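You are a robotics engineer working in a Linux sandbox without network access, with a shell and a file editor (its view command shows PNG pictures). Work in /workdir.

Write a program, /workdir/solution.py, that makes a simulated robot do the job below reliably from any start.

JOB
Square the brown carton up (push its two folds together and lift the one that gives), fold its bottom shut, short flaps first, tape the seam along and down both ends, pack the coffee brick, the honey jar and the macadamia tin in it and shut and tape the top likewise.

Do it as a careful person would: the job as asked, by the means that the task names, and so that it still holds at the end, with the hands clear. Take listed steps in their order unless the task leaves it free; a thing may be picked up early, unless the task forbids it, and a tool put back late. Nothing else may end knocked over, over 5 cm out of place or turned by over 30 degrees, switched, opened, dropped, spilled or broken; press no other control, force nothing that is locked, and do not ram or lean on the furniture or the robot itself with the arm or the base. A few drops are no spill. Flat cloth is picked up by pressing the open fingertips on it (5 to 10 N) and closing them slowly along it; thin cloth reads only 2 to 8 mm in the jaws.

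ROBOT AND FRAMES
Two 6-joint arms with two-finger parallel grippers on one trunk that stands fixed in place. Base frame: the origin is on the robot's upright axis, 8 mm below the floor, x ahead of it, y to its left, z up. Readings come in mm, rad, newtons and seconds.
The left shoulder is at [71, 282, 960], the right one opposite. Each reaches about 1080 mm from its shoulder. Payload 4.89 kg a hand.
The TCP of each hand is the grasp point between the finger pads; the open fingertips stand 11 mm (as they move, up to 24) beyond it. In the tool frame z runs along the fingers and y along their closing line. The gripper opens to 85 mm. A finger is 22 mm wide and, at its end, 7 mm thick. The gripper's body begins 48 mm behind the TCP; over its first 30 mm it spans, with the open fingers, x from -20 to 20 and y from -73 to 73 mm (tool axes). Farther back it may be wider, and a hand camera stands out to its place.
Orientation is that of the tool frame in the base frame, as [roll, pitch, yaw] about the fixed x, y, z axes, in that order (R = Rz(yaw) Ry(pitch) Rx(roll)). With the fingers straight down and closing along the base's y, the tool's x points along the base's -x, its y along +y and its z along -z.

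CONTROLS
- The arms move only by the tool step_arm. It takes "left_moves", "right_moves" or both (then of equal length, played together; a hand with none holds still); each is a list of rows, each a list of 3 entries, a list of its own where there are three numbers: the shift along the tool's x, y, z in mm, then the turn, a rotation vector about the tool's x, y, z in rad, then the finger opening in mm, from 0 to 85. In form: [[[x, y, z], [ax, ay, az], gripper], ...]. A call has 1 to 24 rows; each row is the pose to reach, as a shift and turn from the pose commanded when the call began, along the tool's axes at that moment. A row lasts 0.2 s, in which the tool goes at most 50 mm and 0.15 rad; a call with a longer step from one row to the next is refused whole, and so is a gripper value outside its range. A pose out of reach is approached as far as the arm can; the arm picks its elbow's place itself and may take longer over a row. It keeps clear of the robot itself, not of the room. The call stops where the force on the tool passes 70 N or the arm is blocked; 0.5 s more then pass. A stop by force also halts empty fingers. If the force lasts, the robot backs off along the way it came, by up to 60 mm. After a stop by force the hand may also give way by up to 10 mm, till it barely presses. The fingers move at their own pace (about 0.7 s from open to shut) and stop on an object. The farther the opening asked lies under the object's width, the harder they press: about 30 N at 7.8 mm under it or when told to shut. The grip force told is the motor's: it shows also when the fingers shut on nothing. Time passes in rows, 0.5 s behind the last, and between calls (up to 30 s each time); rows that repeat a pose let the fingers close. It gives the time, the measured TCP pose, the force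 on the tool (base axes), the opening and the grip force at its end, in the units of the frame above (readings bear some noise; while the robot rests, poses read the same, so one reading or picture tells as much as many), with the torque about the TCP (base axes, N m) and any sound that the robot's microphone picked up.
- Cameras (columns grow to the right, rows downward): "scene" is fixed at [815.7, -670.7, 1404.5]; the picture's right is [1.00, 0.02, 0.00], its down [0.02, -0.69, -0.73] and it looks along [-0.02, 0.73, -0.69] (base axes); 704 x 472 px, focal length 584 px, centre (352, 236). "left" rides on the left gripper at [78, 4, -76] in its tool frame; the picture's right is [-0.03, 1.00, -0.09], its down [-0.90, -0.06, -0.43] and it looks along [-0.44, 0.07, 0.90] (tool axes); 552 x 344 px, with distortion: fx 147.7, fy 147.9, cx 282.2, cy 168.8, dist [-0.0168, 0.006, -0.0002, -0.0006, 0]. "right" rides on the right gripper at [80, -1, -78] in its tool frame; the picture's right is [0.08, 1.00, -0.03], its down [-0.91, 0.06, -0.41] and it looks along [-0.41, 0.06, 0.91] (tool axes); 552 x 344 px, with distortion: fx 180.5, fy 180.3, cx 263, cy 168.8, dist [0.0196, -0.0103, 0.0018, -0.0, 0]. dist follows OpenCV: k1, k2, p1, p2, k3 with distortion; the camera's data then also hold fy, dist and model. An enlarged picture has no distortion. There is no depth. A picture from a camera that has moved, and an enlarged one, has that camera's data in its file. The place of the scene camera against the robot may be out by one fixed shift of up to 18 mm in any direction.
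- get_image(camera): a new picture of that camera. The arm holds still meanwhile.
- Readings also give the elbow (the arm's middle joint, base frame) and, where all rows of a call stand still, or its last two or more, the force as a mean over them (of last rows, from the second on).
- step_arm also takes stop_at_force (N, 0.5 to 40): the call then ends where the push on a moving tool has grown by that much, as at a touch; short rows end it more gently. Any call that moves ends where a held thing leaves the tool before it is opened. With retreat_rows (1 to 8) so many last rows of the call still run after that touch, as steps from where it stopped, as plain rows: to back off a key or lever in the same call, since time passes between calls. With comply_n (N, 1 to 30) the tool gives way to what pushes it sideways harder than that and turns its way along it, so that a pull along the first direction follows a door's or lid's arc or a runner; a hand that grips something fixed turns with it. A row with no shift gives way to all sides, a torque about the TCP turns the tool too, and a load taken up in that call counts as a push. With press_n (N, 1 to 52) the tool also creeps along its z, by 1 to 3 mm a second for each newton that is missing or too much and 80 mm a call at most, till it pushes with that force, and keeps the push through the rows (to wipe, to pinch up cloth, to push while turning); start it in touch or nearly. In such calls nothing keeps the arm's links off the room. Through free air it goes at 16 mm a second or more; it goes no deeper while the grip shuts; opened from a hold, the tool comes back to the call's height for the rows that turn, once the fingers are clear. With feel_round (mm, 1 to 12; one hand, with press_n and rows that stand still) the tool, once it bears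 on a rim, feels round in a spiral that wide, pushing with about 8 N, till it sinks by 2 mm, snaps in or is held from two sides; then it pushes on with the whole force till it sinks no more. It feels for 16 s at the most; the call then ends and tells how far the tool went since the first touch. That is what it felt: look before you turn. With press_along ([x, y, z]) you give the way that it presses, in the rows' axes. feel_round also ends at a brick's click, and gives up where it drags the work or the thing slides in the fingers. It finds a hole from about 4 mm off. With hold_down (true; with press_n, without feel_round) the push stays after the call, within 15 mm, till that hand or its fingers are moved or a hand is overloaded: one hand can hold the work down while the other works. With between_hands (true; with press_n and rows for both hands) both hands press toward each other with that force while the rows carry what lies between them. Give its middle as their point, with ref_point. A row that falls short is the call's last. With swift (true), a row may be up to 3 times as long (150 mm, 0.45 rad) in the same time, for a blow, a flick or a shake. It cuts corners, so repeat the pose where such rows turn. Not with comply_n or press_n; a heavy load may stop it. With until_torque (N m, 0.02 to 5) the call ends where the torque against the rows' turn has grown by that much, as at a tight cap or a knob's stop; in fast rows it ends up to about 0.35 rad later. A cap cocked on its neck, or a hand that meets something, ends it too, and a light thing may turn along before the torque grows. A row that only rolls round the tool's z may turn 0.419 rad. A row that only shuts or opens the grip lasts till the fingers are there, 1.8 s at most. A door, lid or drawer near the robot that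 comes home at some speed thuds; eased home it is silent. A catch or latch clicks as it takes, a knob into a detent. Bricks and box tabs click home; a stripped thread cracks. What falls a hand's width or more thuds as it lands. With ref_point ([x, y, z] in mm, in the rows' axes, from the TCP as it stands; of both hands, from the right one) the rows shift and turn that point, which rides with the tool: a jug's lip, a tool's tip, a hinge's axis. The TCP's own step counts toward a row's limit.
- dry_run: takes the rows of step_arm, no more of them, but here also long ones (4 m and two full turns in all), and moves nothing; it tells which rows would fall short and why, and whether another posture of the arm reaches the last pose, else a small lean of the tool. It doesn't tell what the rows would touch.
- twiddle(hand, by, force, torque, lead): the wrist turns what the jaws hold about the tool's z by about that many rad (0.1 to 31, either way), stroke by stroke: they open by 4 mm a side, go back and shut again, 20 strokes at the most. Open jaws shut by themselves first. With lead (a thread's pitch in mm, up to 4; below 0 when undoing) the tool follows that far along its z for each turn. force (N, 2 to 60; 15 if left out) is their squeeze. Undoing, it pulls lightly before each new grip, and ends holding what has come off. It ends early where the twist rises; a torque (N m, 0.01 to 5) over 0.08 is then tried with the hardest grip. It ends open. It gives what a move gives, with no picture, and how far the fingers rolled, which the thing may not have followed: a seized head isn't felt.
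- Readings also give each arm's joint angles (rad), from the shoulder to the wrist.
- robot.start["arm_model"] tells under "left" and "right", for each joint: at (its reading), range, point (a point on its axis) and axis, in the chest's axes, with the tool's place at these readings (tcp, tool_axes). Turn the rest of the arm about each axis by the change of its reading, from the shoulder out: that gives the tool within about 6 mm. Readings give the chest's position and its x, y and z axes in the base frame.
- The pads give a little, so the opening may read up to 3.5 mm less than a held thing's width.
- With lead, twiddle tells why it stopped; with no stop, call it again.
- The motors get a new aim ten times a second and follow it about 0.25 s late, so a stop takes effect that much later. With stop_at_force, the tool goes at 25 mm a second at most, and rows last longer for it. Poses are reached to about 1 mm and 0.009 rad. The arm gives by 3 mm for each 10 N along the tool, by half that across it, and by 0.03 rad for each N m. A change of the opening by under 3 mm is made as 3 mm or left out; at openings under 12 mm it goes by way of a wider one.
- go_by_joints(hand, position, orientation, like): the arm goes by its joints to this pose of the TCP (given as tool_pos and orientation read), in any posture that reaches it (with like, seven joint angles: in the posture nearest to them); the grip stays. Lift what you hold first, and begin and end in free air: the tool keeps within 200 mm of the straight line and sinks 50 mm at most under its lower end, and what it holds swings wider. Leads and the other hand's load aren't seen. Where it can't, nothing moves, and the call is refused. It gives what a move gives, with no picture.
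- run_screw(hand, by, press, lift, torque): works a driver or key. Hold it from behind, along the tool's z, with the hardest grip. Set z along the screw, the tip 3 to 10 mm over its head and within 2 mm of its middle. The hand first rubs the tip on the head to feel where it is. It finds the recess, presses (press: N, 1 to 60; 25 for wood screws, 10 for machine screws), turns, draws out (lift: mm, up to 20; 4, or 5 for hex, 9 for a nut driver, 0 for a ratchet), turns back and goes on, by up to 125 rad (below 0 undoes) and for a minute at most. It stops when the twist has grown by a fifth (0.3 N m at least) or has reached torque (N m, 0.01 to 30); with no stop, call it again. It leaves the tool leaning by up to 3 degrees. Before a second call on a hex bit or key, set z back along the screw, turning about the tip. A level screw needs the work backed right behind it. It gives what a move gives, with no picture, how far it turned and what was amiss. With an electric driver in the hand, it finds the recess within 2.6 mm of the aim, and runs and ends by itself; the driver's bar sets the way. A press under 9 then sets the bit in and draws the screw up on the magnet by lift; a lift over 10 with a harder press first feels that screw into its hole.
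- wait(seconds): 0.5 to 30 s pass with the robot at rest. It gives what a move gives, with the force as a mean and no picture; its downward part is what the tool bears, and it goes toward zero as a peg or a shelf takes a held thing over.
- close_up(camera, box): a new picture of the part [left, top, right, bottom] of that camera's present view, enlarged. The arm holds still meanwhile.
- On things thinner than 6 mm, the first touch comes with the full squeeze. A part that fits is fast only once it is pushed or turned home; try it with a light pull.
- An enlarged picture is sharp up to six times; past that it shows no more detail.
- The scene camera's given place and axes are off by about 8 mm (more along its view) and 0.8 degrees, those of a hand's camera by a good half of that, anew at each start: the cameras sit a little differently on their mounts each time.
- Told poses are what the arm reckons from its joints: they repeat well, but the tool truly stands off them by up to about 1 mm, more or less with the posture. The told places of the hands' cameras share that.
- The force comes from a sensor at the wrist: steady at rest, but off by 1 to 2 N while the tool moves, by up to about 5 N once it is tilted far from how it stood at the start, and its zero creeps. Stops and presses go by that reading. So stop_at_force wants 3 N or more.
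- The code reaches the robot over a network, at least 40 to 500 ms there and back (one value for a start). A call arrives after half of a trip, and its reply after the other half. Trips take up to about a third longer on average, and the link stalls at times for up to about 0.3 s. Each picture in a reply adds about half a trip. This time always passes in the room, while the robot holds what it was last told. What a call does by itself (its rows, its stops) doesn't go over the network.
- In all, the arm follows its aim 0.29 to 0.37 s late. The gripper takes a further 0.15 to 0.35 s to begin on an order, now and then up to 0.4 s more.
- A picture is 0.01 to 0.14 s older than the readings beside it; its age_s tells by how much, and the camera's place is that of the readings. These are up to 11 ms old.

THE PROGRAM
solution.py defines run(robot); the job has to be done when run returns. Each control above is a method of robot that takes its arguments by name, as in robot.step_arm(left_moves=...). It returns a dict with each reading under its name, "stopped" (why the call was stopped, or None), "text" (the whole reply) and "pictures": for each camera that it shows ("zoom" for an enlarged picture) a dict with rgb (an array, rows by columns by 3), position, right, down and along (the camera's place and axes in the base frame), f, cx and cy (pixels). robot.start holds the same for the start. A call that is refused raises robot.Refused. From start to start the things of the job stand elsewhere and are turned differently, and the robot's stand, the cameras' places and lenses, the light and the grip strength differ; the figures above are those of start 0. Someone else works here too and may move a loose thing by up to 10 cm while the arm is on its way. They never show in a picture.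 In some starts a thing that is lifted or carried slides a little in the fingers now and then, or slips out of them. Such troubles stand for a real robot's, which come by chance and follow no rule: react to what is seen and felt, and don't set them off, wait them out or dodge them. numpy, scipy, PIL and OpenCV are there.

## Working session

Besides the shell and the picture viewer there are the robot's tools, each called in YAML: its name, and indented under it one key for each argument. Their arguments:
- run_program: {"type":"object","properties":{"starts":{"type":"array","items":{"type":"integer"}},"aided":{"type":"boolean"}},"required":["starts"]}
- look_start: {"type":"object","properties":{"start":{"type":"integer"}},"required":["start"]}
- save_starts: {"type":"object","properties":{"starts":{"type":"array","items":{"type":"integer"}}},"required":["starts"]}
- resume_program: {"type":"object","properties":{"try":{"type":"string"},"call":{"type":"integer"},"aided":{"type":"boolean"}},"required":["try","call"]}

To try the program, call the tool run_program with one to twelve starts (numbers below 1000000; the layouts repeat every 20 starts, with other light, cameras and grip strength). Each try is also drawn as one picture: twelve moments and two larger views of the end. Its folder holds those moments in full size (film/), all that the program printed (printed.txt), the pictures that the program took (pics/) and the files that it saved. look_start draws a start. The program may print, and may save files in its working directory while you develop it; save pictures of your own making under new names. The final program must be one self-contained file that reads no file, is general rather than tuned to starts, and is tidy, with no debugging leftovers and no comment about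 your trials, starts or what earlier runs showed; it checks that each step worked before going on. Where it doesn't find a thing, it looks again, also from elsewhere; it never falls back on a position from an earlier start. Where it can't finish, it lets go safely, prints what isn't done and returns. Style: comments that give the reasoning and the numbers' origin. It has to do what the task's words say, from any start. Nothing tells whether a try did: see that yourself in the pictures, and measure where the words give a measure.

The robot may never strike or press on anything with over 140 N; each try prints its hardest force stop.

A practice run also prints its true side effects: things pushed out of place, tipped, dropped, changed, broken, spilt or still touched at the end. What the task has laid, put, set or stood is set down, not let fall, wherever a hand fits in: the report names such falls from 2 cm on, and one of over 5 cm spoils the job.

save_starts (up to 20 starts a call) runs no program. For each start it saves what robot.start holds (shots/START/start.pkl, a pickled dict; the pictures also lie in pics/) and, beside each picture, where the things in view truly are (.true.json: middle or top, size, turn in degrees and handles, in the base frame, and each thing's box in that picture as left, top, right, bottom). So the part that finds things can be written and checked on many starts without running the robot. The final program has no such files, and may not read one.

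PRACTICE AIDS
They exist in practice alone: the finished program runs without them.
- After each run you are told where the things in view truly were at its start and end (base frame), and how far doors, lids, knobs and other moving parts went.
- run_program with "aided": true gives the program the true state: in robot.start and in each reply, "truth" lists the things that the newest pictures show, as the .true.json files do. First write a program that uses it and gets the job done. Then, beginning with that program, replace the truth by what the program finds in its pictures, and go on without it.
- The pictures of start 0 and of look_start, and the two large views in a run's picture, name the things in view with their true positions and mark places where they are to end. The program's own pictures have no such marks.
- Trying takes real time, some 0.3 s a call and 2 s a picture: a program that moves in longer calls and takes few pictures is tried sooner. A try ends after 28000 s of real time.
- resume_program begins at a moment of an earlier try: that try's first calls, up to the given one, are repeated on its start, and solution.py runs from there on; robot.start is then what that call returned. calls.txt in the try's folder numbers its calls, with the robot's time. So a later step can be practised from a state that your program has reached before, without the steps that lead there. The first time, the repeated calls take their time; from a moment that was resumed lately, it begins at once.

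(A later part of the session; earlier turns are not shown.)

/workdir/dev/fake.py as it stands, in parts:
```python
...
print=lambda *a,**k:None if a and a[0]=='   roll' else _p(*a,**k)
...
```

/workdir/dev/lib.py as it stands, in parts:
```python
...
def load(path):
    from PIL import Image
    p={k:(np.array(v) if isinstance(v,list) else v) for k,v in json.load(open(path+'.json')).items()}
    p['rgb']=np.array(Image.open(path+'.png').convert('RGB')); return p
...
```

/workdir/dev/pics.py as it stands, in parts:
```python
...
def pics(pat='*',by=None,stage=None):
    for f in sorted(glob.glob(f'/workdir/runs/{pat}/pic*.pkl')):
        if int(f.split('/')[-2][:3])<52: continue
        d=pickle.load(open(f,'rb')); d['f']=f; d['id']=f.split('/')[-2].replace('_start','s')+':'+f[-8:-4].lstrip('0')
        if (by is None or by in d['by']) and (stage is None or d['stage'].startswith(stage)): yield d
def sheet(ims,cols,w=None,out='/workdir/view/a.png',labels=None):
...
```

```bash
cd /workdir && sed -n 390,760p src/d_job.py
```

```text
        low = 24  # any flatter, and the forearms come down on the table's edge
        high = 162  # its corners swing on a radius of 149 mm
        for _ in range(3):
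            self.find_carton(self.carton, self.stance, *({before, after} - {self.stance}))
            if self.stance == after:
                return
            self.clasp(before.middle, low)
            way = [(self.carton.towards(goal, part), high, low + 90 * part, TIGHT) for part in np.linspace(0, 1, 15)]
            self.carton, self.stance = goal, after
            self.by_the_ends(*way)
            zero = sum(arms.force(hand)[2] for hand in HANDS)
            for height in after.middle + np.arange(9, -12, -2.5):
                self.by_the_ends((goal, height, low + 90, TIGHT), pace=SLOW)
                if sum(arms.force(hand)[2] for hand in HANDS) - zero > 4:
                    break
            note('down', height)
            self.let_go(goal, height + 1, low + 90)
        raise Trouble('the carton does not turn')

    def slide_to(self, goal):
        """Slide the standing carton until it is seen at that place."""
        height = self.stance.middle + 15
        for tolerance in (3.5, 4, 5, 6):
            self.find_carton(self.carton, self.stance)
            if norm(self.carton.o - goal.o) < tolerance and abs(self.carton.yaw - goal.yaw) < 2.5:
                return
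            self.clasp(height, 85)
            self.by_the_ends(*[(self.carton.towards(goal, part), height + 1, 85, TIGHT) for part in steps(0, 1, 0.15)], pace=SLOW)
            self.carton = goal
            self.let_go(goal, height, 85)
            note('slid')
        raise Trouble('the carton does not stay where it is put')

    def stand_up(self):
        self.persist(self.quarter_turn, TUBE, OPEN_ON_FLAPS)

    def turn_over(self):
        self.persist(self.quarter_turn, SHUT_ON_FLAPS, ON_SIDE)
        self.persist(self.quarter_turn, ON_SIDE, OPEN_ON_BOTTOM)

    # ------------------------------------------------------------------------------ packing

    def pack(self):
        self.arms.move(left=[self.carton(beside_ends('left', 250, 80, FREE + 40))])
        for name in GOODS:
            self.load = None
            self.persist(self.pack_good, name)
            del self.goods[name]
        self.rest('left')

    def lies_inside(self, name):
        self.fly(self.carton(Pose(vec(25, 0, 290), attitude(180, 12), 85)))
        good = self.eyes.good('left', name, self.carton._replace(o=self.carton.o + 2 * BOARD * Z))
        return good and (np.abs(self.carton.local(good.place.o)[:2]) < (HALF_LENGTH, HALF_WIDTH)).all()

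    def pack_good(self, name):
        """Set a good in its place: the brick slantwise across the middle, the tin and the jar at the ends."""
        arms = self.arms
        self.rest('left')
        self.find_carton(self.carton, self.stance)
        if norm(self.carton.o - self.stand.o) > 20:
            self.slide_to(self.stand)
        arms.travel(left=self.overview(190), right=self.stand(Pose(vec(270, -20, 400), attitude(0, 22), 85)))
        if self.load:  # it was in the hand before, and may have slipped into the carton
            if self.lies_inside(name):
                return
            self.fly(self.overview(190))
        lean, offset = style = (4, 15) if name == BRICK.name else (20, 0)
        if not self.best_grasp(self.find_good(name), style):
            self.put_aside(name)
        self.take(name, style)
        held = self.load[1]
        floor = held.p[2] - self.eyes.table + 2 * BOARD
        way = [self.carton(Pose(vec(x, y, floor + lift), attitude(camera, lean), held.g)) for x, y, lift, camera in WAYS_IN[name]]
        view = self.eyes.view('right', grid(self.carton.o + self.stance.top * Z, 200, 20))
        seen = self.eyes.carton([view], [self.stance], self.carton)
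        if not seen or norm(seen[1].o - self.carton.o) > 14:
            raise Trouble('the carton has moved')
        self.fly(way[0])
        arms.ease(left=way[1:])
        down = arms.feel('left', way[-1].up(-32))
        arms.move(left=[down.up(1)], pace=SLOW)
        arms.release('left', held.g + 21)
        arms.move(left=[pose.grip(held.g + 21) for pose in way[::-1]], pace=STEADY)
        if not self.lies_inside(name):
            raise Trouble(f'the {name} is not in the carton')
        note('packed', down.p[2] - way[-1].p[2] + 20, self.carton.local(vec(*_J['T'].get(name, {'centre': (0, 0, 0)})['centre'])))

    # -------------------------------------------------------------------------------- flaps

    def fold_flaps(self):
        """Fold the upper flaps in, short ones first; the left hand ends holding the long ones down.

        Folded card springs half way back, so one hand always keeps what has been gained.
        """
        arms, box, crease = self.arms, self.box, self.crease
        low = crease - BOARD  # the short flaps hinge one board lower

        def pusher(angle, gap=0):
            # Leaning 40 degrees, the fingertips lie flat on the flap at 50; else one of their edges leads.
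            outward = rot(Y, angle) @ -X
            point = on_flap(X, low, angle, 54) + (gap + FINGER * abs(sin(angle - 50))) * outward
            return box(tips_at(point, attitude(180, 40), 70))

        def holder(angle, gap=0):
            # One finger folds the right flap; wide open, the other then comes down on the left one.
            point = on_flap(-X, low, angle, 60) + vec(gap - 42.5 - 3 * sin(angle), -26, 0)
            return box(tips_at(point, attitude(-90, -2), 85))

        def pinch(angle, opening=0):
            # By the flap's end, so that the gripper's body stays beside the carton.
            hinge = vec(-93, HALF_WIDTH, crease)
            return box(Pose(hinge + 48 * Z, attitude(180, 58), opening).turned(rot(X, angle), hinge))

        def poke(angle, gap=0, x=-22, opening=85):
            outward = rot(X, -angle) @ -Y
            point = on_flap(Y, crease, angle, 54) + (gap + FINGER * abs(sin(angle - 65))) * outward + x * X
            return box(tips_at(point, attitude(-90, 25), opening))

        def straddle(angle, gap=0):
            point = on_flap(-Y, crease, angle, 56) + vec(-72, gap - 18 - 3 * sin(angle), 0)
            return box(tips_at(point, attitude(180, 45), 36, 1))

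        self.slide_to(box)
        arms.travel(left=pusher(0, 25), right=holder(0, 15).up(45))
        arms.ease(left=[pusher(0, 12)], right=[holder(0, 12)])
        zero = self.squeeze(box)
        arms.move(left=[pusher(a) for a in steps(-5, 45, 5)], right=[holder(a) for a in steps(-5, 45, 5)], pace=SLOW)
        if self.squeeze(box) - zero < 2.5:
            raise Trouble('the short flaps are not between the hands')
        arms.move(left=[pusher(a) for a in steps(45, 92, 6)], pace=SLOW)
        arms.move(right=[holder(a) for a in steps(45, 95, 6)], pace=SLOW)
        arms.move(left=[pusher(92).back(40), pusher(92).back(90).up(30)], pace=STEADY)

        arms.move(left=[pinch(0, 30).back(70)])
        arms.move(left=[pinch(0, 30)], pace=SLOW)
        if arms.set_grip('left', 0) < 1.5:
            raise Trouble('the far flap is not in the fingers')
        arms.move(left=[pinch(a) for a in steps(0, 59, 4)], pace=SLOW)

        arms.move(right=[holder(95).up(20), holder(95).up(100)], pace=STEADY)
        arms.move(right=[poke(0, 25).up(40), poke(0, 12)])
        arms.move(right=[poke(a) for a in steps(-5, 45, 6)], pace=SLOW)
        arms.move(right=[poke(a) for a in steps(45, 88, 6)], pace=SLOW)
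        # The right finger stays put while the left one comes over and makes room for the other hand.
        arms.move(right=[poke(88, 0, 20.5 - g / 2, g) for g in steps(85, 25, 10)], pace=SLOW)
        arms.move(right=[poke(90, -7, 8, 25)], pace=SLOW)

        arms.move(left=[pinch(a) for a in steps(59, 32, 6)], pace=STEADY)
        arms.set_grip('left', 24)
        arms.move(left=[pinch(32, 24).back(60), straddle(25, 14).up(45), straddle(25, 14)], pace=STEADY)
        arms.move(left=[straddle(a) for a in steps(20, 90, 6)] + [straddle(90).up(-13)], pace=SLOW)
        arms.move(right=[arms.aim['right'].up(60)], pace=STEADY)
        self.pinned, self.stance = True, SHUT_ON_FLAPS if self.stance == OPEN_ON_FLAPS else SHUT_ON_BOTTOM
        self.cut = False
        note('held', arms.pose('left').p[2] - straddle(90).p[2])

    # --------------------------------------------------------------------------------- tape

    def gun_grasp(self, place):
        """The grasp on the lying gun, turned a little where the last joint would meet its end stop."""
        grasp = place(Pose(GUN_GRIP, GUN_HOLD, 55))
        for turn in sorted(range(-15, 16), key=abs):
            pose = grasp.turned(rot(Z, turn), grasp.p)
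            if reachable('right', pose, pose.back(100)) and roll_of('right', pose) * roll_of('right', pose.back(100)) > 0:
                return pose
        return None

    def find_gun(self):
        self.rest('right')
        return self.search('tape gun', 'right', self.eyes.gun)

    def drag_gun(self, place, tilt):
        """Slide the gun under the fingertips towards the free table before the right shoulder."""
        arms = self.arms
        top = place((30, 0, max(GUN_HEIGHT, resting(ROLL, tilt)[:, 2].max())))
        holds = [tips_at(top, attitude(heading(SHOULDER['right'] - top), lean), 20, np.sign(lean)) for lean in (0, 15, 30, 45)]
        hold = next((hold for hold in holds if reachable('right', hold, hold.back(50).up(50))), None)
        if not hold:
            raise Trouble('the tape gun is out of reach')
        arms.travel(right=within_reach('right', hold.back(50).up(150)))
        arms.move(right=[hold.back(50).up(20)])
        arms.move(right=[hold.up(10)], pace=SLOW)
        arms.press(['right'], -Z, 14, {'right': arms.force('right')}, 30)
        there = arms.aim['right'].moved(110 * unit((self.spot(780, -430).o - top) * (1, 1, 0)))
        arms.move(right=[there], pace=SLOW)
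        arms.move(right=[there.grip(30).up(80)])
        note('dragged')

    def right_gun(self, place, tilt):
        """Lay a gun that has fallen badly on its plate again, or drag it to where that can be done.

        Lifted by its tail, it swivels in the pads and hangs; then it can be laid down to either side.
        """
        arms = self.arms
        tail = vec(*resting(GUN_TAIL, tilt)[:2], 27)  # the shut fingertips just clear the table
        for lean, camera in product((0, 15, -15, 30, -30), (180, 0)):
            grasp = place(Pose(tail, attitude(camera, lean), 60))
            if reachable('right', grasp, grasp.back(90)) and self.room(grasp) > 8:
                break
        else:
            return self.drag_gun(place, tilt)
        arms.travel(right=within_reach('right', grasp.back(90).up(150)))
        arms.move(right=[grasp.back(70)])
        arms.ease(right=[grasp])
        arms.grasp('right', GUN_HANDLE, GUN_HANDLE)
        if tilt % 180:  # on edge, it only has to be tipped
            held, edge = arms.aim['right'].up(25), place((0, np.sign(tilt) * GUN_HEIGHT / 2, 0))
            tipped = [within_reach('right', held.turned(rot(place.R[:, 0], -part * tilt), edge)) for part in (0, 0.2, 0.4, 0.55)]
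            arms.move(right=tipped, pace=SLOW); shot()
            arms.release('right', 50)
            return arms.move(right=[within_reach('right', arms.aim['right'].back(40).up(z)) for z in (0, 130)], pace=SLOW)
        # The roller is 283 mm from the pads.
        lifting = [place(Pose(vec(tail[0] + x, tail[1], z), attitude(camera), 0)) for x, z in ((15, 120), (70, 230), (150, 315))]
        arms.move(right=[within_reach('right', pose) for pose in lifting], pace=STEADY)
        note('hangs'); shot()
        camera = (camera + tilt) % 360
        # The pads hold it up to 40 degrees off plumb, so the hand leans back first to swivel it past that.
        arms.travel(right=self.spot(820, -430, 90)(Pose(325 * Z, attitude(camera, 48 * cos(camera)), 0))); shot()
        laying = [self.spot(830, -420, 20)(Pose(vec(GUN_TAIL[0] + x, GUN_TAIL[1], z), attitude(camera, x / 8 * -cos(camera)), 0))
                  for x, z in ((255, 315), (250, 298), (170, 272), (100, 232), (40, 165), (10, 95), (2, 50), (0, 12))]
        arms.travel(right=laying[0]); shot()
        arms.move(right=laying[1:-1], pace=SLOW); shot()
        arms.feel('right', laying[-1], 6)
        arms.release('right', 60)
        arms.move(right=[arms.aim['right'].up(100)])

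    def take_gun(self):
        arms = self.arms
        place, tilt = self.find_gun()
        for _ in range(5):
            grasp = self.gun_grasp(place)
            if tilt or not grasp or abs(wrap(place.yaw)) > 75 or self.room(grasp) < 20:
                self.right_gun(place, tilt)
                place, tilt = self.find_gun()
        for _ in range(4):
            grasp = self.gun_grasp(place)
            if tilt or not grasp:
                raise Trouble('the tape gun lies badly')
            arms.travel(right=within_reach('right', grasp.back(100).up(130)))
            arms.travel(right=grasp.back(80))
            seen = self.eyes.gun('right', place)
            if not seen:
                raise Trouble('the tape gun is not where it was')
            before, (place, tilt) = place, seen
            if norm(place.o - before.o) < 12 and abs(wrap(place.yaw - before.yaw)) < 3:
                break
            note('MOVED gun', before, place)
        grasp = grasp.moved(place(GUN_GRIP) - grasp.p)
        arms.move(right=[grasp.back(60)], pace=STEADY)
        arms.ease(right=[grasp])
        arms.grasp('right', GUN_HANDLE, GUN_HANDLE)
        held = arms.aim['right']
        arms.move(right=[held.up(50), held.back(100).up(170)], pace=STEADY)
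        self.find_roller()

    def find_roller(self):
        """See how the gun sits in the fingers now."""
        slip = self.eyes.gun_slip()
        if slip is None or np.abs(slip).max() > 4.5: note('slip', slip)
        if slip is None or norm(slip[:3]) > 20 or abs(slip[3]) > 8:
            raise Trouble('the tape gun has shifted in the fingers')
        self.roller = (slip[:3] + rot(Y, slip[3]) @ (GUN_ROLLER - GUN_GRIP)) @ GUN_HOLD

    def return_gun(self):
        arms = self.arms
        grasp = self.gun_grasp(self.gun_home).grip(0)
        arms.travel(right=grasp.back(100).up(170))
        arms.move(right=[grasp.up(80)])
        arms.move(right=[grasp.up(25)], pace=SLOW)
        arms.feel('right', grasp.up(-20), 8)  # more than it takes to raise a drooping head
        arms.release('right', 55)
        arms.move(right=[arms.aim['right'].back(70), arms.aim['right'].back(100).up(130)], pace=STEADY)
        self.rest('right')

    def gun_at(self, x, height, tilt, skew=0):
        """The right hand with the roller there on the seam, to roll leftwards, the handle `tilt` ahead of upright."""
        R = rot(Z, skew) @ rot(Y, -tilt) @ np.column_stack([-Z, X, -Y]) @ GUN_HOLD
        return self.box(Pose(vec(x, 0, height) - R @ self.roller, R, 0))

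    def roll(self, way, newtons, *points):
        """Press the roller on at the first (x, height, tilt) and roll it through the others.

        Tape that sticks is heard to rip off the roll; where it is not, the roller presses harder.
        """
        arms = self.arms
        way = self.box.R @ way
        arms.move(right=[self.gun_at(*points[0]).moved(-14 * way)], pace=STEADY)
        self.find_roller()
        poses = [self.gun_at(*point) for point in points]
        arms.move(right=[poses[0].moved(-8 * way)] * 3, pace=SLOW)
        zero, depth, silent = {'right': arms.force('right')}, -2, 0
        log = []
        for pose in poses:
            arms.heard.clear()
            arms.move(right=[pose.moved(depth * way)] * 3, pace=6)
            for harder in (0, 1.5, 2.5):
                arms.press(['right'], way, newtons + harder, zero, 25, stiffness=2)
                if 'rip' in arms.heard:
                    break
            else:
                silent += 1
            depth = (arms.aim['right'].p - pose.p) @ way
            log.append(f"{depth:.0f}{'+' * int(harder)}/{arms.heard.count('rip')}")
        print('   roll', *log)
        if silent > 1:
            raise Trouble('the tape does not stick')

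    def lay_tape(self):
        arms, box, crease, gun_at = self.arms, self.box, self.crease, self.gun_at
        top, end = crease + BOARD / 2 + ROLLER_RADIUS, HALF_LENGTH + BOARD / 2 + ROLLER_RADIUS
        if not self.pinned:  # a first go was broken off, but its tape holds the flaps by now
            self.slide_to(box)
            hold = box(tips_at((-72, 0, crease + BOARD / 2), attitude(180, 45), 36, 1))
            self.fly(hold.up(30))
            arms.move(left=[hold.up(-13)], pace=SLOW)
            self.pinned = True
        self.take_gun()
        arms.travel(right=gun_at(200, 150, -35))
        arms.move(right=[gun_at(end + 25, crease - 45, -48)])
        self.roll(-X, 5.6, *[(end, crease - down, -48) for down in (45, 26, 6)])
        arms.move(right=[gun_at(end + 8, crease, -45), gun_at(end, top + 10, -15)], pace=STEADY)
        self.roll(-Z, 8, *[(x, top, 0) for x in (103, 70, 35, 0)])
        hold = arms.aim['left'].grip(arms.aim['left'].g + 10)
        self.pinned = False
        arms.move(left=[hold.up(30), hold.up(60).back(60), box(Pose(vec(-330, 230, crease + 220), attitude(-135, 12), 60))])
        self.roll(-Z, 7, (0, top, 0), (-35, top, 5), (-70, top, 12), (-95, top, 20))
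        arms.move(right=[gun_at(-104, top + 8, 25), gun_at(-end, top + 6, 50, 10), gun_at(-end - 14, crease, 68, 14)], pace=STEADY)
        hold = box(tips_at((-25, -25, crease + BOARD / 2), attitude(-115, 12), 60, 1))
        arms.move(left=[hold.up(200).moved(box.R @ vec(-60, 60, 0)), hold.up(150), hold.up(40)])
        arms.move(left=[hold.up(-10)], pace=SLOW)
        self.roll(X, 6.5, *[(-end + 3, crease - down, 68, 14) for down in (6, 26, 44)])
        arms.move(right=[gun_at(-end - 3, crease - 46, 68, 14)], pace=SLOW)
        arms.move(left=[hold.grip(70).up(130)], pace=STEADY)

    def cut_tape(self):
        arms, box, crease, gun_at = self.arms, self.box, self.crease, self.gun_at
        top, end = crease + BOARD / 2 + ROLLER_RADIUS, HALF_LENGTH + BOARD / 2 + ROLLER_RADIUS
        hold = box(tips_at((-65, 55, crease + BOARD / 2), attitude(138, 63), 30, 1))
        arms.travel(left=hold.up(70).back(30))
        arms.move(left=[hold.up(8)], pace=STEADY)
        arms.press(['left'], -Z, 18, {'left': arms.force('left')}, 25)
        arms.heard.clear()
        arms.move(right=[gun_at(-end - 4, crease - 48, tilt, 14) for tilt in steps(68, 32, 6)], pace=STEADY)
        for gap in range(1, -15, -3):
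            if 'snap' not in arms.heard:
                arms.move(right=[gun_at(-end - gap, crease - 48, 32, 14)] * 2, pace=SLOW)
        arms.move(right=[gun_at(-end - 20, crease - 45, 32, 14)], pace=SLOW)
        hold = hold.grip(40)
        arms.move(left=[hold.up(30), hold.up(60).back(70), box(Pose(vec(-330, 230, crease + 220), attitude(170, 20), 60))], pace=STEADY)
        arms.move(right=[gun_at(-end - 20, top + 40, 20), gun_at(140, top + 40, -20), gun_at(200, 150, -35)])
        if 'snap' not in arms.heard:
            raise Trouble('the tape is not cut')
        self.cut = True
        self.return_gun()

    def tape(self):
        if not self.cut:
            self.lay_tape()
            self.cut_tape()
        place, tilt = self.find_gun()
        if tilt or norm(place.o - self.gun_home.o) > 35 or abs(wrap(place.yaw - self.gun_home.yaw)) > 25:
            self.take_gun()
            self.return_gun()
        self.rest('left')
        self.find_carton(self.box, self.stance)
        if not self.eyes.taped('right', self.stance, self.carton):
            self.cut = False
            raise Trouble('the seam is not covered')

    STEPS = ('survey!', 'clear_table', 'square!', 'stand_up', 'fold_flaps!', 'tape!', 'turn_over', 'pack', 'fold_flaps2!', 'tape2!')
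```

```bash
cd /workdir && cat src/z_dev.py dev/mk.py dev/logs.sh dev/vv.py dev/ed.py
```

```text
# ---- development tail
import sys, pickle, os, traceback, time
np.set_printoptions(precision=1, suppress=True, linewidth=200)
_J = {}
DEV_FITS = []
_call = Arms.call
def _counted(self, control, **k):
    r = _call(self, control, **k); _J['n'] += 1
    for t in r.get('truth') or []:
        n = t['name'].replace('brown carton ', ''); _J['T'][n] = _J['L'][n] = t
    if control in ('get_image', 'close_up'):
        E = _J['job'].eyes
        pickle.dump(dict(pic=list(r['pictures'].values())[0], cam=k['camera'], truth=r.get('truth'), T=dict(_J['T']), L=dict(_J['L']), pose={h: tuple(self.pose(h)) for h in HANDS}, stage=_J['stage'],
                         corr=E.correction.get(k['camera']), table=E.table, args=_J.get('args'), look=_J.get('look'),
                         by=[f.name for f in traceback.extract_stack()[-9:-1]]), open(f"pic{_J['n']:04d}.pkl", 'wb'))
    ex = [l for l in r['text'].split('\n') if l.startswith('heard') and set(re.findall(r'\w+', l)) - {'heard', 'rip'}]
    if 'out of reach' in r['text']: print([l for l in r['text'].split('\n') if 'reach' in l])
    if ex or (r['stopped'] and 'stop_at_force' not in k): print(f"  [{_J['n']}]", (r['stopped'] or '')[:100], ex or '')
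    return r
Arms.call = _counted
def true_box(T, guess):
    for name, half, turn in (('back wall', 77, 0), ('right wall', 107, 90), ('left wall', 107, 90)):
        if name in T:
            t = T[name]; c = vec(*t['centre']); d = unit(c - t['pivot']); a = unit(vec(*t['axis'])); n = np.cross(a, d)
            return c + half * n * np.sign((guess - c) @ n), heading(d) + turn if abs(a[2]) > 0.5 else heading(a) + 90
def dev_table():
    return min([_J['T'][n]['foot_top_z'][0] for n in GOODS if n in _J['T']], default=0)
def true_place(kind, a, L, table, got=None):
    P = lambda t: t and Place(vec(*t['centre'][:2], table), t['yaw'])
    if kind == 'flat' and 'left wall' in L and 'back wall' in L:
        p, q = vec(*L['left wall']['centre']), vec(*L['back wall']['centre']); return Place(vec(*p[:2], table), heading(q - p)).shifted(105)
    if kind == 'good': return P(L.get(a[0]))
    if kind == 'gun': return P(L.get('red tape gun'))
    if kind == 'carton':
        b = true_box(L, (got or a[1]).o + a[0][0].middle * Z)
        return b and Place(vec(*b[0][:2], table), a[1].yaw + wrap(b[1] - a[1].yaw, 180))
def _shadow(kind):
    real = getattr(Eyes, kind)
    def look(self, hand, *a):
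        DEV_FITS.clear(); _J.update(L=_J['L'] if kind == 'carton' else {}, args=_pack(a), look=_J['n']); t0 = time.process_time()
        r = real(self, hand, *a); L = _J['L']
        if kind == 'carton': pickle.dump(dict(pics=[v.picture for v in hand], corr=self.correction['right'], args=_pack(a), L=L, table=self.table), open(f"box{_J['n']:04d}.pkl", 'wb')); _J['L'] = {}
        got = r and {'flat': lambda: r, 'good': lambda: r.place, 'gun': lambda: r[0], 'carton': lambda: r[1]}[kind]()
        t = true_place(kind, a, L, self.table, got); what = {'good': lambda: a[0].split()[1], 'carton': lambda: 'box%d' % a[0][0].top}.get(kind, lambda: kind)()
        e = None
        if got and t: e = [*t.local(got.o)[:2], 0 if what in ('jar', 'tin') else wrap(got.yaw - t.yaw, 180)]
        sc = [[round(float(s), 2) for s, _ in f] for f in DEV_FITS]
        tilt = L.get(a[0] if kind == 'good' else 'red tape gun', {}).get('tilt', 0) if kind in ('good', 'gun') else 0
        odd = r and (kind == 'good' and r.round != GOODS[a[0]].round or kind == 'gun' and r[1] or kind == 'carton' and r[0] != a[0][0])
        _J['seen'].append(dict(n=_J['n'], what=what, by=traceback.extract_stack()[-2].name, e=e, sc=sc, found=bool(r), true=bool(t), odd=bool(odd), tilt=tilt, cpu=time.process_time() - t0))
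        pickle.dump(_J['seen'], open('seen.pkl', 'wb'))
        if not r or odd or len(sc) > 1 or (e and (norm(e[:2]) > 6 or abs(e[2]) > 3)):
            print(f"  see[{_J['n']}]", what, 'ODD' * bool(odd), _fmt(got), 'true', _fmt(t), tilt or '', *(sc[-1] if r else [np.max(s) for s in sc]))
        return r
    setattr(Eyes, kind, look)
for _k in ('flat', 'good', 'gun', 'carton'): _shadow(_k)
def _fmt(x):
    if isinstance(x, Place): return f"({x.o[0]:.0f},{x.o[1]:.0f},{x.yaw:.0f})"
    if isinstance(x, Pose): return f"P{x.p.round()}"
    if isinstance(x, (float, np.floating)): return f"{x:.1f}"
    if isinstance(x, dict): return ' '.join(_fmt(v) for v in x.values())
    if isinstance(x, (list, tuple, type({}.values()))): return ' '.join(map(_fmt, x))
    return str(x)
def note(*a):
    T = _J['T']; j = _J['job']; o = {k: t['now'] for k, t in T.items() if 'now' in t}; s = ''
    live = {t['name'].replace('brown carton ', '') for t in j.arms.readings.get('truth') or []}
    if 'brown carton' in live or 'back wall' in live:
        c = T.get('brown carton'); w = [o[k] for k in ('left wall', 'right wall') if k in live] + [180 - o[k] for k in ('back wall',) if k in live]
        s = f"th{w[0] if w else 0:.0f} " + ' '.join(e[0] + ':' + ','.join(f"{o[n]:.0f}" if (n := f'{q} {e} flap') in live else '?' for q in ('left', 'right', 'front', 'back')) for e in ('bottom', 'top'))
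    F = ' '.join(h[0].upper() + ','.join(f"{v:.0f}" for v in j.arms.force(h) @ j.box.R) for h in HANDS if norm(j.arms.force(h)) > 5)
    print(_J['n'], _fmt(a), '|', s, F)
def shot(cam='scene'):
    if DEV.get('shots', 1): _J['job'].arms.call('get_image', camera=cam)
def _pack(x):
    if isinstance(x, View): return ('#View', [x.picture])
    if isinstance(x, Counter): return x
    if isinstance(x, tuple) and hasattr(x, '_fields'): return ('#' + type(x).__name__, [_pack(v) for v in x])
    if isinstance(x, tuple): return tuple(_pack(v) for v in x)
    if isinstance(x, dict): return {_pack(k): _pack(v) for k, v in x.items()}
    if isinstance(x, list): return [_pack(v) for v in x]
    return x
def _unpack(x):
    if isinstance(x, Counter): return x
    if isinstance(x, tuple) and len(x) == 2 and isinstance(x[0], str) and x[0][0] == '#':
        return globals()[x[0][1:]](*[_unpack(v) for v in x[1]])
    if isinstance(x, tuple): return tuple(_unpack(v) for v in x)
    if isinstance(x, dict): return {_unpack(k): _unpack(v) for k, v in x.items()}
    if isinstance(x, list): return [_unpack(v) for v in x]
    return x
def run(robot):
    sys.stdout = open('log.txt', 'w', buffering=1)
    if DEV.get('state'): robot.start['pictures'] = {h: v[0].picture for h, v in _unpack(pickle.load(open(DEV['state'], 'rb')))['eyes']['wide'].items()}
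    _J.update(n=0, T={}, L={}, stage='', seen=[]); job = _J['job'] = Job(robot); raw = {n.rstrip('!'): n for n in Job.STEPS}; names = list(raw)
    first = DEV.get('first') or names[0]
    if DEV.get('state'):
        S = _unpack(pickle.load(open(DEV['state'], 'rb'))); _J['n'] = S['n']; _J['T'] = S['T']
        job.__dict__.update(S['job']); job.eyes.__dict__.update(S['eyes']); job.arms.aim.update({'left': S['aim']['left']} if DEV.get('fresh') else S['aim'])
        if not DEV.get('fresh'): job.arms.sent = S['sent']
    todo = DEV['steps'].split(',') if DEV.get('steps') else names[names.index(first):names.index(DEV.get('last') or names[-1]) + 1]
    for name in todo + [None]:
        nxt = name or ((names + ['end'])[names.index(_J['stage']) + 1] if _J['stage'] in names else 'end')
        pickle.dump(_pack(dict(n=_J['n'], T=_J['T'], job={k: v for k, v in job.__dict__.items() if k not in ('arms', 'eyes')}, eyes={k: v for k, v in job.eyes.__dict__.items() if k != 'arms'},
                               aim=job.arms.aim, sent=job.arms.sent)), open(f'state_{nxt}.pkl', 'wb'))
        print(f"== {nxt} at call {_J['n']} t={job.arms.readings['time_s']}")
        if not name: break
        _J['stage'] = name
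        try:
            step = getattr(job, name.rstrip('2'))
            job.persist(step) if raw.get(name, '').endswith('!') else step()
        except Exception as e:
            print('FAIL', repr(e)[:300], [f'{f.name}:{f.lineno}' for f in traceback.extract_tb(e.__traceback__)][1:]); job.arms.call('get_image', camera='scene'); note('fail'); break
"""mk.py [from=RUN:stage] [last=stage] [eyes=truth|vision] [shots=0]"""
import sys,glob,re
a=dict(x.split('=') for x in sys.argv[1:]); D={'last':a.get('last'),'shots':int(a.get('shots',1))}
if 'from' in a:
    r,st=a['from'].split(':'); run=glob.glob(f'/workdir/runs/{r}' if '_' in r else f'/workdir/runs/{int(r):03d}_*')[0]
    D.update(first=st,state=f'{run}/state_{st}.pkl'); print('resume',run.split('/')[-1],re.search(f'== {st} at call (\\d+)',open(run+'/log.txt').read()).group(1))
D.update({k:v for k,v in a.items() if k not in('from','last','shots')})
parts=['a_base','b_things','c_view','c_vision','d_job','z_dev']+([a['extra']] if 'extra' in a else [])
s=''.join(open(f'/workdir/src/{p}.py').read() for p in parts)+f'DEV = {D!r}\n'
compile(s,'s','exec'); open('/workdir/solution.py','w').write(s)
cd /workdir; for r in runs/$1*; do echo "## ${r#runs/} $(grep '^==' $r/log.txt | tail -1)"; sed 's/ | .*//' $r/log.txt | grep -v '^==\|held thing left\|^[0-9]* \(free\|slid\|down\|held\|squeeze\)\|.heard: snap.\]'"${2:+\\|$2}" | sed 's/ table [0-9.]* \([^(]*\)(.*/ table \1/' | cut -c1-330 | tr '\n' ';' | sed 's/  */ /g' | cut -c1-2200; echo; done
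import sys,time; sys.path.insert(0,'/workdir/dev')
from pics import *
exec(''.join(open(f'/workdir/src/{p}.py').read() for p in('a_base','b_things','c_view','c_vision')))
np.set_printoptions(precision=1,suppress=True,linewidth=200)
V=lambda d:View(d['pic'],d['corr'])
_z=open('/workdir/src/z_dev.py').read(); DEV_FITS=[]
exec(_z[_z.index('def true_box'):_z.index('def _shadow')]+_z[_z.index('def _pack'):_z.index('def run(')])
def draw(v,shape,pl,size=190):
    step=shape.radius*2.9/size; g=grid(pl.o+shape.height*Z,step*size/2,step); im=np.clip(np.nan_to_num(np.exp(v.colours(g))-8),0,255).astype(np.uint8)
    f=lambda q:((v.onto(pl.o[2]+shape.height,pl(q))-g[0,0])[:,:2]/step).astype(np.float32); o=im.copy()
    for l in [cv2.convexHull(f(q))[:,0] for q in shape.solids]+[f(q) for q in shape.rims]: cv2.polylines(o,[np.rint(l*16).astype(np.int32)],True,(0,255,255),1,cv2.LINE_AA,4)
    return cv2.addWeighted(im,.65,o,.35,0)
q=lambda c,f='.1f':'/'.join(format(v,f) for v in(np.min(c),np.median(c),np.max(c))) if len(c) else '-'
unpack=_unpack
class F:
    def __init__(s,n): s.p=n if '/' in n else f'/workdir/src/{n}.py'; s.s=open(s.p).read()
    def __enter__(s): return s
    def __exit__(s,e,*a):
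        if not e: open(s.p,'w').write(s.s)
    def R(s,a,b):
        assert a in s.s,a
        s.s=s.s.replace(a,b)
    def B(s,a,b,new):
        i=s.s.index(a); j=s.s.index(b,i); s.s=s.s[:i]+new+s.s[j:]
```

```bash
cd /workdir && cat dev/pics.py && grep -v '^   roll\|held thing left' runs/062_start2/log.txt | cut -c1-220 | head -70
```

```text
import pickle,glob,numpy as np,cv2
def pics(pat='*',by=None,stage=None):
    for f in sorted(glob.glob(f'/workdir/runs/{pat}/pic*.pkl')):
        if int(f.split('/')[-2][:3])<52: continue
        d=pickle.load(open(f,'rb')); d['f']=f; d['id']=f.split('/')[-2].replace('_start','s')+':'+f[-8:-4].lstrip('0')
        if (by is None or by in d['by']) and (stage is None or d['stage'].startswith(stage)): yield d
def sheet(ims,cols,w=None,out='/workdir/view/a.png',labels=None):
    if w: ims=[cv2.resize(i,(w,i.shape[0]*w//i.shape[1]),interpolation=cv2.INTER_AREA) for i in ims]
    ims=[np.dstack([i]*3) if i.ndim==2 else i for i in ims]
    h=max(i.shape[0] for i in ims); w=max(i.shape[1] for i in ims); W=np.zeros((h*-(-len(ims)//cols),w*cols,3),np.uint8)
    for k,i in enumerate(ims):
        y,x=k//cols*h,k%cols*w; W[y:y+i.shape[0],x:x+i.shape[1]]=i
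        if labels: cv2.putText(W,labels[k],(x+2,y+11),0,0.4,(255,255,0))
    cv2.imwrite(out,W[...,::-1]); print(W.shape)
== survey at call 0 t=0.0
32 table 734.3 0.3 0.1 -0.4 (768,-21,-100) (837,-361,-30) (981,120,38) (826,204,0) (756,301,0) | th2 b:0,?,0,0 t:0,?,0,? 
== clear_table at call 32 t=31.7
== square at call 68 t=84.5
90 squeeze 58.5 | th2 b:0,-0,0,0 t:0,-0,?,0 L-49,32,2 R48,-33,3
112 free | th92 b:0,-0,-0,0 t:?,-0,0,0 
== stand_up at call 119 t=187.8
  see[125] box157  (821,-33,-91) true (821,-27,-91)  0.42 0.16
135 down 126.0 | th91 b:3,2,0,0 t:0,-0,0,0 L-10,8,3 R11,-8,2
== fold_flaps at call 144 t=229.1
157 slid | th90 b:2,2,0,0 t:0,-0,1,1 
186 held -2.1 | th90 b:90,90,90,90 t:0,-0,2,0 L-1,-0,20
== tape at call 186 t=316.0
  [256]  ['heard: snap']
277 taped [25.  25.8 37.3] | th90 b:90,90,90,90 t:0,-0,0,2 
== turn_over at call 277 t=472.9
292 down 78.5 | th90 b:90,90,90,90 t:0,-0,0,1 L-9,7,6 R12,-7,2
316 down 54.5 | th90 b:90,90,90,90 t:2,2,0,1 L-11,9,1 R11,-7,4
== pack at call 325 t=555.4
pack_good: the left hand is empty; trying again
343 trouble pack_good:1200 take:1008 grasp:312 set_grip:306 move:258 check_holds:288 | th90 b:90,?,90,90 t:2,2,0,1 
  see[384] box177  (792,-59,-92) true (789,-54,-91)  0.58
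394 packed -0.8 [ 3.   5.6 31.7] | th90 b:90,90,90,90 t:2,2,0,0 
pack_good: the left hand is empty; trying again
413 trouble pack_good:1208 fly:1020 move:263 check_holds:288 | th90 b:90,?,90,90 t:2,2,0,0 
  see[434] tin  None true (860,212,162)  0.14 0.14 0.1
  see[458] tin  None true (807,7,-139)  0.16 0.16 0.15
pack_good: the macadamia tin is not in the carton; trying again
458 trouble pack_good:1215 | th90 b:90,90,90,90 t:2,2,0,0 
  see[479] tin  None true (807,7,-139)  0.18 0.18 0.17
  see[484] tin  None true (807,7,-139)  0.16 0.3 0.41
  see[489] tin  None true (807,7,-139)  0.3 0.32 0.42
  see[494] tin  None true (807,7,-139)  0.2 0.43 0.19
pack_good: the macadamia tin cannot be grasped where it is; trying again
499 trouble pack_good:1199 put_aside:1045 take:992 | th90 b:90,90,90,90 t:2,2,0,0 
  see[520] tin  None true (807,7,-139)  0.16 0.17 0.16
  see[525] tin  None true (807,7,-139)  0.17 0.22 0.29
  see[530] tin  None true (807,7,-139)  0.31 0.32 0.16
  see[535] tin  None true (807,7,-139)  0.21 0.43 0.18
FAIL Trouble('the macadamia tin cannot be grasped where it is') ['pack:1176', 'persist:873', 'pack_good:1199', 'put_aside:1045', 'take:992']
541 fail | th90 b:90,90,90,90 t:2,2,0,0 
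```

```bash
cd /workdir && grep -v '^   roll\|held thing left' runs/062_start3/log.txt | cut -c1-220 | head -60
```

```text
== survey at call 0 t=0.0
32 table 733.6 0.6 -0.9 1.7 (830,-295,-81) (834,-582,-0) (1035,106,65) (850,163,0) (849,17,0) | th2 b:0,-0,0,0 t:?,-0,0,0 
== clear_table at call 32 t=33.6
== square at call 68 t=92.4
91 squeeze 59.2 | th2 b:0,-0,0,0 t:0,-0,0,0 L-50,32,3 R49,-32,-0
113 free | th92 b:0,-0,-0,0 t:0,-0,0,0 
== stand_up at call 120 t=204.4
137 down 123.5 | th90 b:2,2,0,0 t:0,-0,0,0 L-13,8,1 R10,-7,4
== fold_flaps at call 146 t=250.1
159 slid | th90 b:2,2,0,0 t:0,-0,1,0 
188 held -2.4 | th90 b:90,90,90,90 t:0,-0,2,1 L0,1,20
== tape at call 188 t=342.5
  [261]  ['heard: snap']
282 taped [20.  21.3 31.6] | th90 b:90,90,90,90 t:0,-0,1,1 
== turn_over at call 282 t=521.1
298 down 76.0 | th90 b:90,90,90,90 t:0,-0,0,1 L-12,5,3 R11,-7,3
323 down 52.0 | th90 b:90,90,90,90 t:2,2,0,1 L-12,7,4 R11,-8,-0
== pack at call 332 t=616.5
pack_good: a hand met something on its way; trying again
351 trouble pack_good:1199 put_aside:1045 take:1007 ease:275 | th90 b:90,90,90,90 t:2,2,0,? 
pack_good: a hand met something on its way; trying again
377 trouble pack_good:1199 put_aside:1045 take:1007 ease:275 | th90 b:90,?,90,90 t:2,2,0,1 
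pack_good: a hand met something on its way; trying again
403 trouble pack_good:1199 put_aside:1045 take:1007 ease:275 | th90 b:90,?,90,90 t:2,2,0,1 
FAIL Trouble('a hand met something on its way') ['pack:1176', 'persist:873', 'pack_good:1199', 'put_aside:1045', 'take:1007', 'ease:275']
430 fail | th90 b:90,?,90,90 t:2,2,0,1 
```

```bash
cd /workdir && cat > /tmp/a.py <<'E'
import sys; sys.path.insert(0,'/workdir/dev')
from vv import *
ds=[d for d in pics('062_start2',stage='pack') if d['cam']=='left']
ds=[d for d in ds if 336<=int(d['id'].split(':')[1])<=460]
print([(d['id'].split(':')[1],d['by'][-5]) for d in ds])
sel=[d for d in ds if int(d['id'].split(':')[1]) in (339,340,431,437,438,440,441,455,456)]
for d in ds:
    t=d['L'].get('macadamia tin'); b=d['L'].get('coffee brick')
    if int(d['id'].split(':')[1])<370: print(d['id'], b and (b['centre'],b['yaw'],b.get('tilt')))
    else: print(d['id'], t and (t['centre'],t['yaw'],t.get('tilt')))
sheet([d['pic']['rgb'] for d in sel],3,400,labels=[d['id'] for d in sel])
E
python3 /tmp/a.py
```

```text
[('336', 'look'), ('339', 'look'), ('340', 'look'), ('360', 'look'), ('361', 'look'), ('362', 'look'), ('363', 'look'), ('365', 'look'), ('366', 'look'), ('378', 'look'), ('379', 'look'), ('393', 'look'), ('394', 'look'), ('403', 'look'), ('404', 'look'), ('406', 'look'), ('407', 'look'), ('431', 'look'), ('432', 'look'), ('433', 'look'), ('434', 'look'), ('436', 'look'), ('437', 'look'), ('439', 'look'), ('440', 'look'), ('455', 'look'), ('456', 'look'), ('457', 'look'), ('458', 'look')]
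062s2:336 ([910.0, 335.0, 759.0], -30.0, 0)
062s2:339 ([910.0, 335.0, 759.0], -30.0, 0)
062s2:340 ([910.0, 335.0, 759.0], -30.0, 0)
062s2:360 ([993.0, 355.0, 759.0], -29.0, 0)
062s2:361 ([993.0, 355.0, 759.0], -29.0, 0)
062s2:362 ([993.0, 355.0, 759.0], -29.0, 0)
062s2:363 ([993.0, 355.0, 759.0], -29.0, 0)
062s2:365 ([993.0, 355.0, 759.0], -29.0, 0)
062s2:366 ([993.0, 355.0, 759.0], -29.0, 0)
062s2:378 ([889.0, 235.0, 763.0], 177.0, 0)
062s2:379 ([889.0, 235.0, 763.0], 177.0, 0)
062s2:393 ([889.0, 235.0, 763.0], 177.0, 0)
062s2:394 ([889.0, 235.0, 763.0], 177.0, 0)
062s2:403 ([889.0, 235.0, 763.0], 177.0, 0)
062s2:404 ([889.0, 235.0, 763.0], 177.0, 0)
062s2:406 ([889.0, 235.0, 763.0], 177.0, 0)
062s2:407 ([889.0, 235.0, 763.0], 177.0, 0)
062s2:431 ([860.0, 212.0, 763.0], 162.0, 0)
062s2:432 ([860.0, 212.0, 763.0], 162.0, 0)
062s2:433 ([860.0, 212.0, 763.0], 162.0, 0)
062s2:434 ([860.0, 212.0, 763.0], 162.0, 0)
062s2:436 ([860.0, 212.0, 763.0], 162.0, 0)
062s2:437 ([860.0, 212.0, 763.0], 162.0, 0)
062s2:439 ([860.0, 212.0, 763.0], 162.0, 0)
062s2:440 ([860.0, 212.0, 763.0], 162.0, 0)
062s2:455 ([807.0, 7.0, 770.0], -139.0, 0)
062s2:456 ([807.0, 7.0, 770.0], -139.0, 0)
062s2:457 ([807.0, 7.0, 770.0], -139.0, 0)
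062s2:458 ([807.0, 7.0, 770.0], -139.0, 0)
(753, 1200, 3)
```

View /workdir/view/a.png

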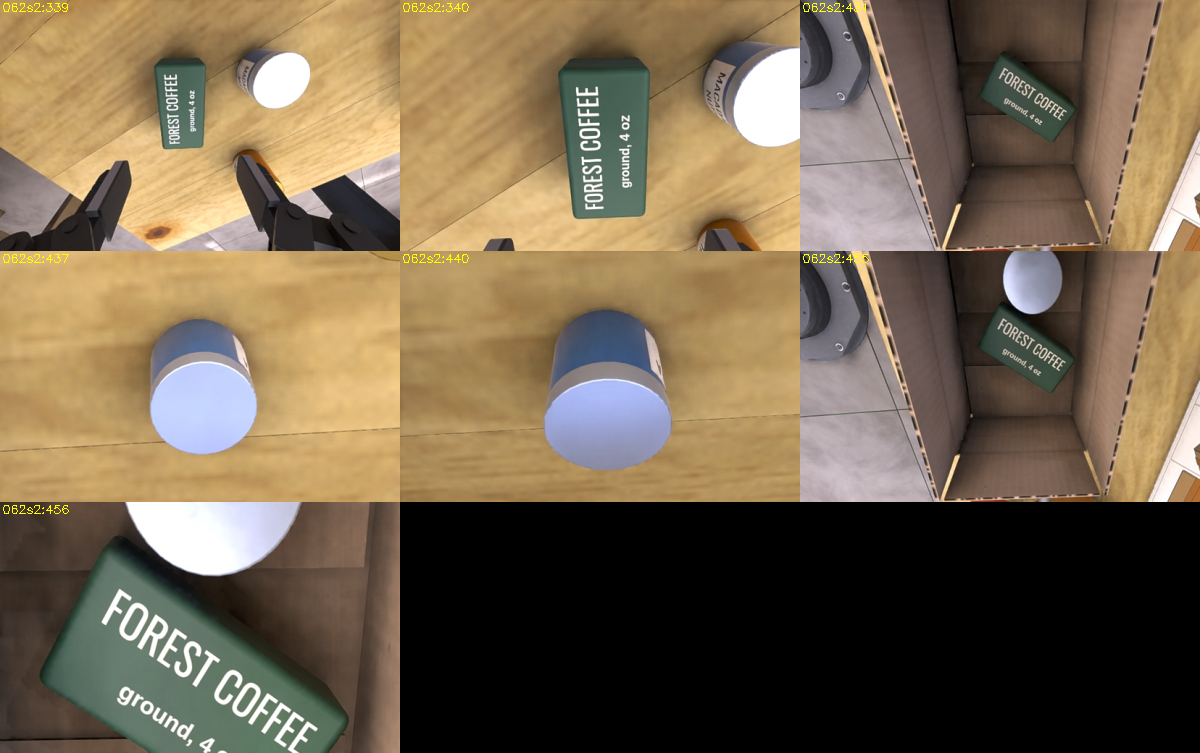

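```bash
cd /workdir && cat dev/fake.py | cut -c1-260; cat > /tmp/a.py <<'E'
import pickle,glob,numpy as np
fs=[(int(p.split('/')[1]),[round(pickle.load(open(p,'rb'))['pictures'][h]['f']) for h in('left','right')],[pickle.load(open(p,'rb'))['pictures'][h]['rgb'].shape[:2] for h in('left',)]) for p in glob.glob('shots/*/start.pkl')]
print(sorted(f for _,x,_ in fs for f in x)); print({s[0] for _,_,s in fs}); print([x for x in fs if x[0]==2])
E
python3 /tmp/a.py
```

```text
"offline check of reach and clearance for all rows: fake.py layouts..."
import sys; sys.path.insert(0,'/workdir/dev')
import geo,lib,lay,traceback,os,pickle
exec(''.join(open(f'/workdir/src/{p}.py').read() for p in('a_base','b_things','c_view','c_vision')))
src=re.sub(r'(?m)^( +)note\(.*$',r'\1pass',open('/workdir/src/d_job.py').read())
exec(compile(src,'d_job','exec'))
GUN={0:(895,-400,-35),2:(860,-355,-25),11:(920,-537,17),12:(840,-560,50),15:(990,-490,54),18:(1080,-560,10)}
if os.path.exists('/workdir/state/guns.pkl'): GUN.update(pickle.load(open('/workdir/state/guns.pkl','rb')))
note=shot=lambda *a:None
FULL=len(sys.argv)<=3
def move(self,left=(),right=(),pace=FAST,touch=None):
    rows=self.rows({'left':list(left),'right':list(right)},pace); self.t+=0.2*len(rows)+0.8
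    if touch in(4,8): rows=rows[:len(rows)*(1 if stage=='survey' else 2)//(2 if stage=='survey' else 3)]
    f=[x for x in traceback.extract_stack() if x.filename=='d_job']; w=f'{f[-1].name}:{f[-1].lineno}'+(f'<{f[-2].lineno}' if len(f)>1 and f[-2].name!='persist' else '')
    for r in rows[::-1][::2 if pace>20 else 6]:
        C={}
        for h in HANDS:
            rec('stretch',-stretch(h,r[h]),w+h[0]); rec('roll',-abs(roll_of(h,r[h])),w+h[0])
            if not FULL and stage[:3] in('tap','fol') and 'gun' not in w: continue
            C[h]=geo.caps(h,r[h].p,r[h].R); cam=r[h].p+r[h].R@vec(84,0,-92)
            rec('table',geo.table(C[h][:6]+[('cam',cam,cam,20)],ZT,580)[0],w+h[0]); rec('owncam',geo.gap([('c',cam,cam,20)],C[h][2:4])[0],w+h[0])
            if not any(x.name in('take','park') for x in f) and h not in self.holding:
                P=np.vstack([hand_points(r[h])]+[geo.seg(a,b,4)+d*rr for n,a,b,rr in C[h][2:7] for d in(-Z,X,Y)])
                for g in list(job.goods.values())+[Thing('gun',108,108,58,True,gunp.shifted(36,7)),Thing('h',130,22,50,False,gunp.shifted(-88,-20))]*('gun' not in w):
                    rec('things',g.distance(P[P[:,2]<ZT+g.height+5]).min(initial=99),w+h[0]+g.name[:3])
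        if len(C)<2: continue
        if 'right' in self.holding:
            G=geo.guncaps(r['right'].p,r['right'].R); C['right']+=G
            if pace>30: rec('guntable',geo.table(G,ZT)[0],w)
        g=geo.gap(*C.values()); rec('gap',g[0],w+' '+g[1])
    self.aim=dict(rows[-1]); self.heard+=['rip','snap']
    return touch in(4,8)
def rec(k,v,w): REC.setdefault(k,{}); REC[k][w]=min(REC[k].get(w,(1e9,)),(v,s))
def set_grip(s,h,g): s.aim[h]=s.aim[h].grip(g); return 3.6
Arms.move=move; Arms.press=lambda *a,**k:None; Arms.call=lambda *a,**k:None; Arms.picture=lambda s,c:None; Arms.set_grip=set_grip; Arms.t=0
_pose=Arms.pose; Arms.pose=lambda s,h:s.aim[h] if hasattr(s,'aim') else _pose(s,h)
Job.squeeze=lambda j,p:500-norm(j.arms.aim['left'].p-j.arms.aim['right'].p)
Job.persist=lambda j,f,*a:f(*a)
Job.expect=lambda *a:None
_p=print
print=lambda *a,**k:None if a and a[0]=='   roll' else _p(*a,**k)
class R: pass
REC={}
for s in map(int,sys.argv[1:]):
    T=lay.things(s); A,u,ZT=lay.carton(T); R.start=pickle.load(open(f'/workdir/shots/{s}/start.pkl','rb')); _J={'T':T}
    job=Job(R); E=job.eyes; E.table=ZT; t=T.get('red tape gun') or lay.things(s+20).get('red tape gun'); gunp=job.spot(*(GUN.get(s) or (t and (*t['centre'][:2],t['yaw'])) or (900,-560,0)))
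    E.flat=lambda h:job.flat or Place(A+180*u,heading(u)); E.carton=lambda h,st,near:(st[0],near); E.view=E.close_up=E.calibrate=E.set_table=lambda *a:None; E.gun_slip=lambda:np.zeros(4); E.taped=lambda *a:True
    E.gun=lambda h,*a:(gunp,False); E.good=lambda h,n,*a:a and GOODS[n]._replace(place=a[0]) or job.goods.get(n) or GOODS[n]._replace(place=job.spot(*T[n]['centre'][:2],T[n]['yaw']))
    for stage in Job.STEPS:
        stage=stage.rstrip('!')
        try: getattr(job,stage.rstrip("2"))()
        except Exception as e: print(s,stage,repr(e),[x.lineno for x in traceback.extract_tb(e.__traceback__)]); 
    print(s,'t',int(job.arms.t),end='; ')
print()
for k,d in REC.items(): print(k,' | '.join(f'{abs(v) if k in("stretch","roll") else v:.3g} {w} L{l}' for w,(v,l) in sorted(d.items(),key=lambda x:x[1])[:7 if k=='stretch' else 5]))
[140, 141, 142, 143, 147, 148, 149, 149, 150, 150, 151, 152, 153, 153, 155, 157, 157, 158, 160, 161, 162, 163, 163, 163, 163, 164, 164, 165, 166, 166, 168, 169, 169, 169, 171, 171, 171, 171, 172, 174, 174, 174, 175, 175, 175, 176, 177, 178, 180, 180, 180, 181, 182, 183, 186, 186, 189, 189, 189, 193, 193, 193, 194, 196, 198, 199, 201, 204, 210, 212, 216, 218, 221, 222, 222, 224, 229, 232, 239, 263]
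{(344, 552)}
[(2, [263, 155], [(344, 552)])]
```

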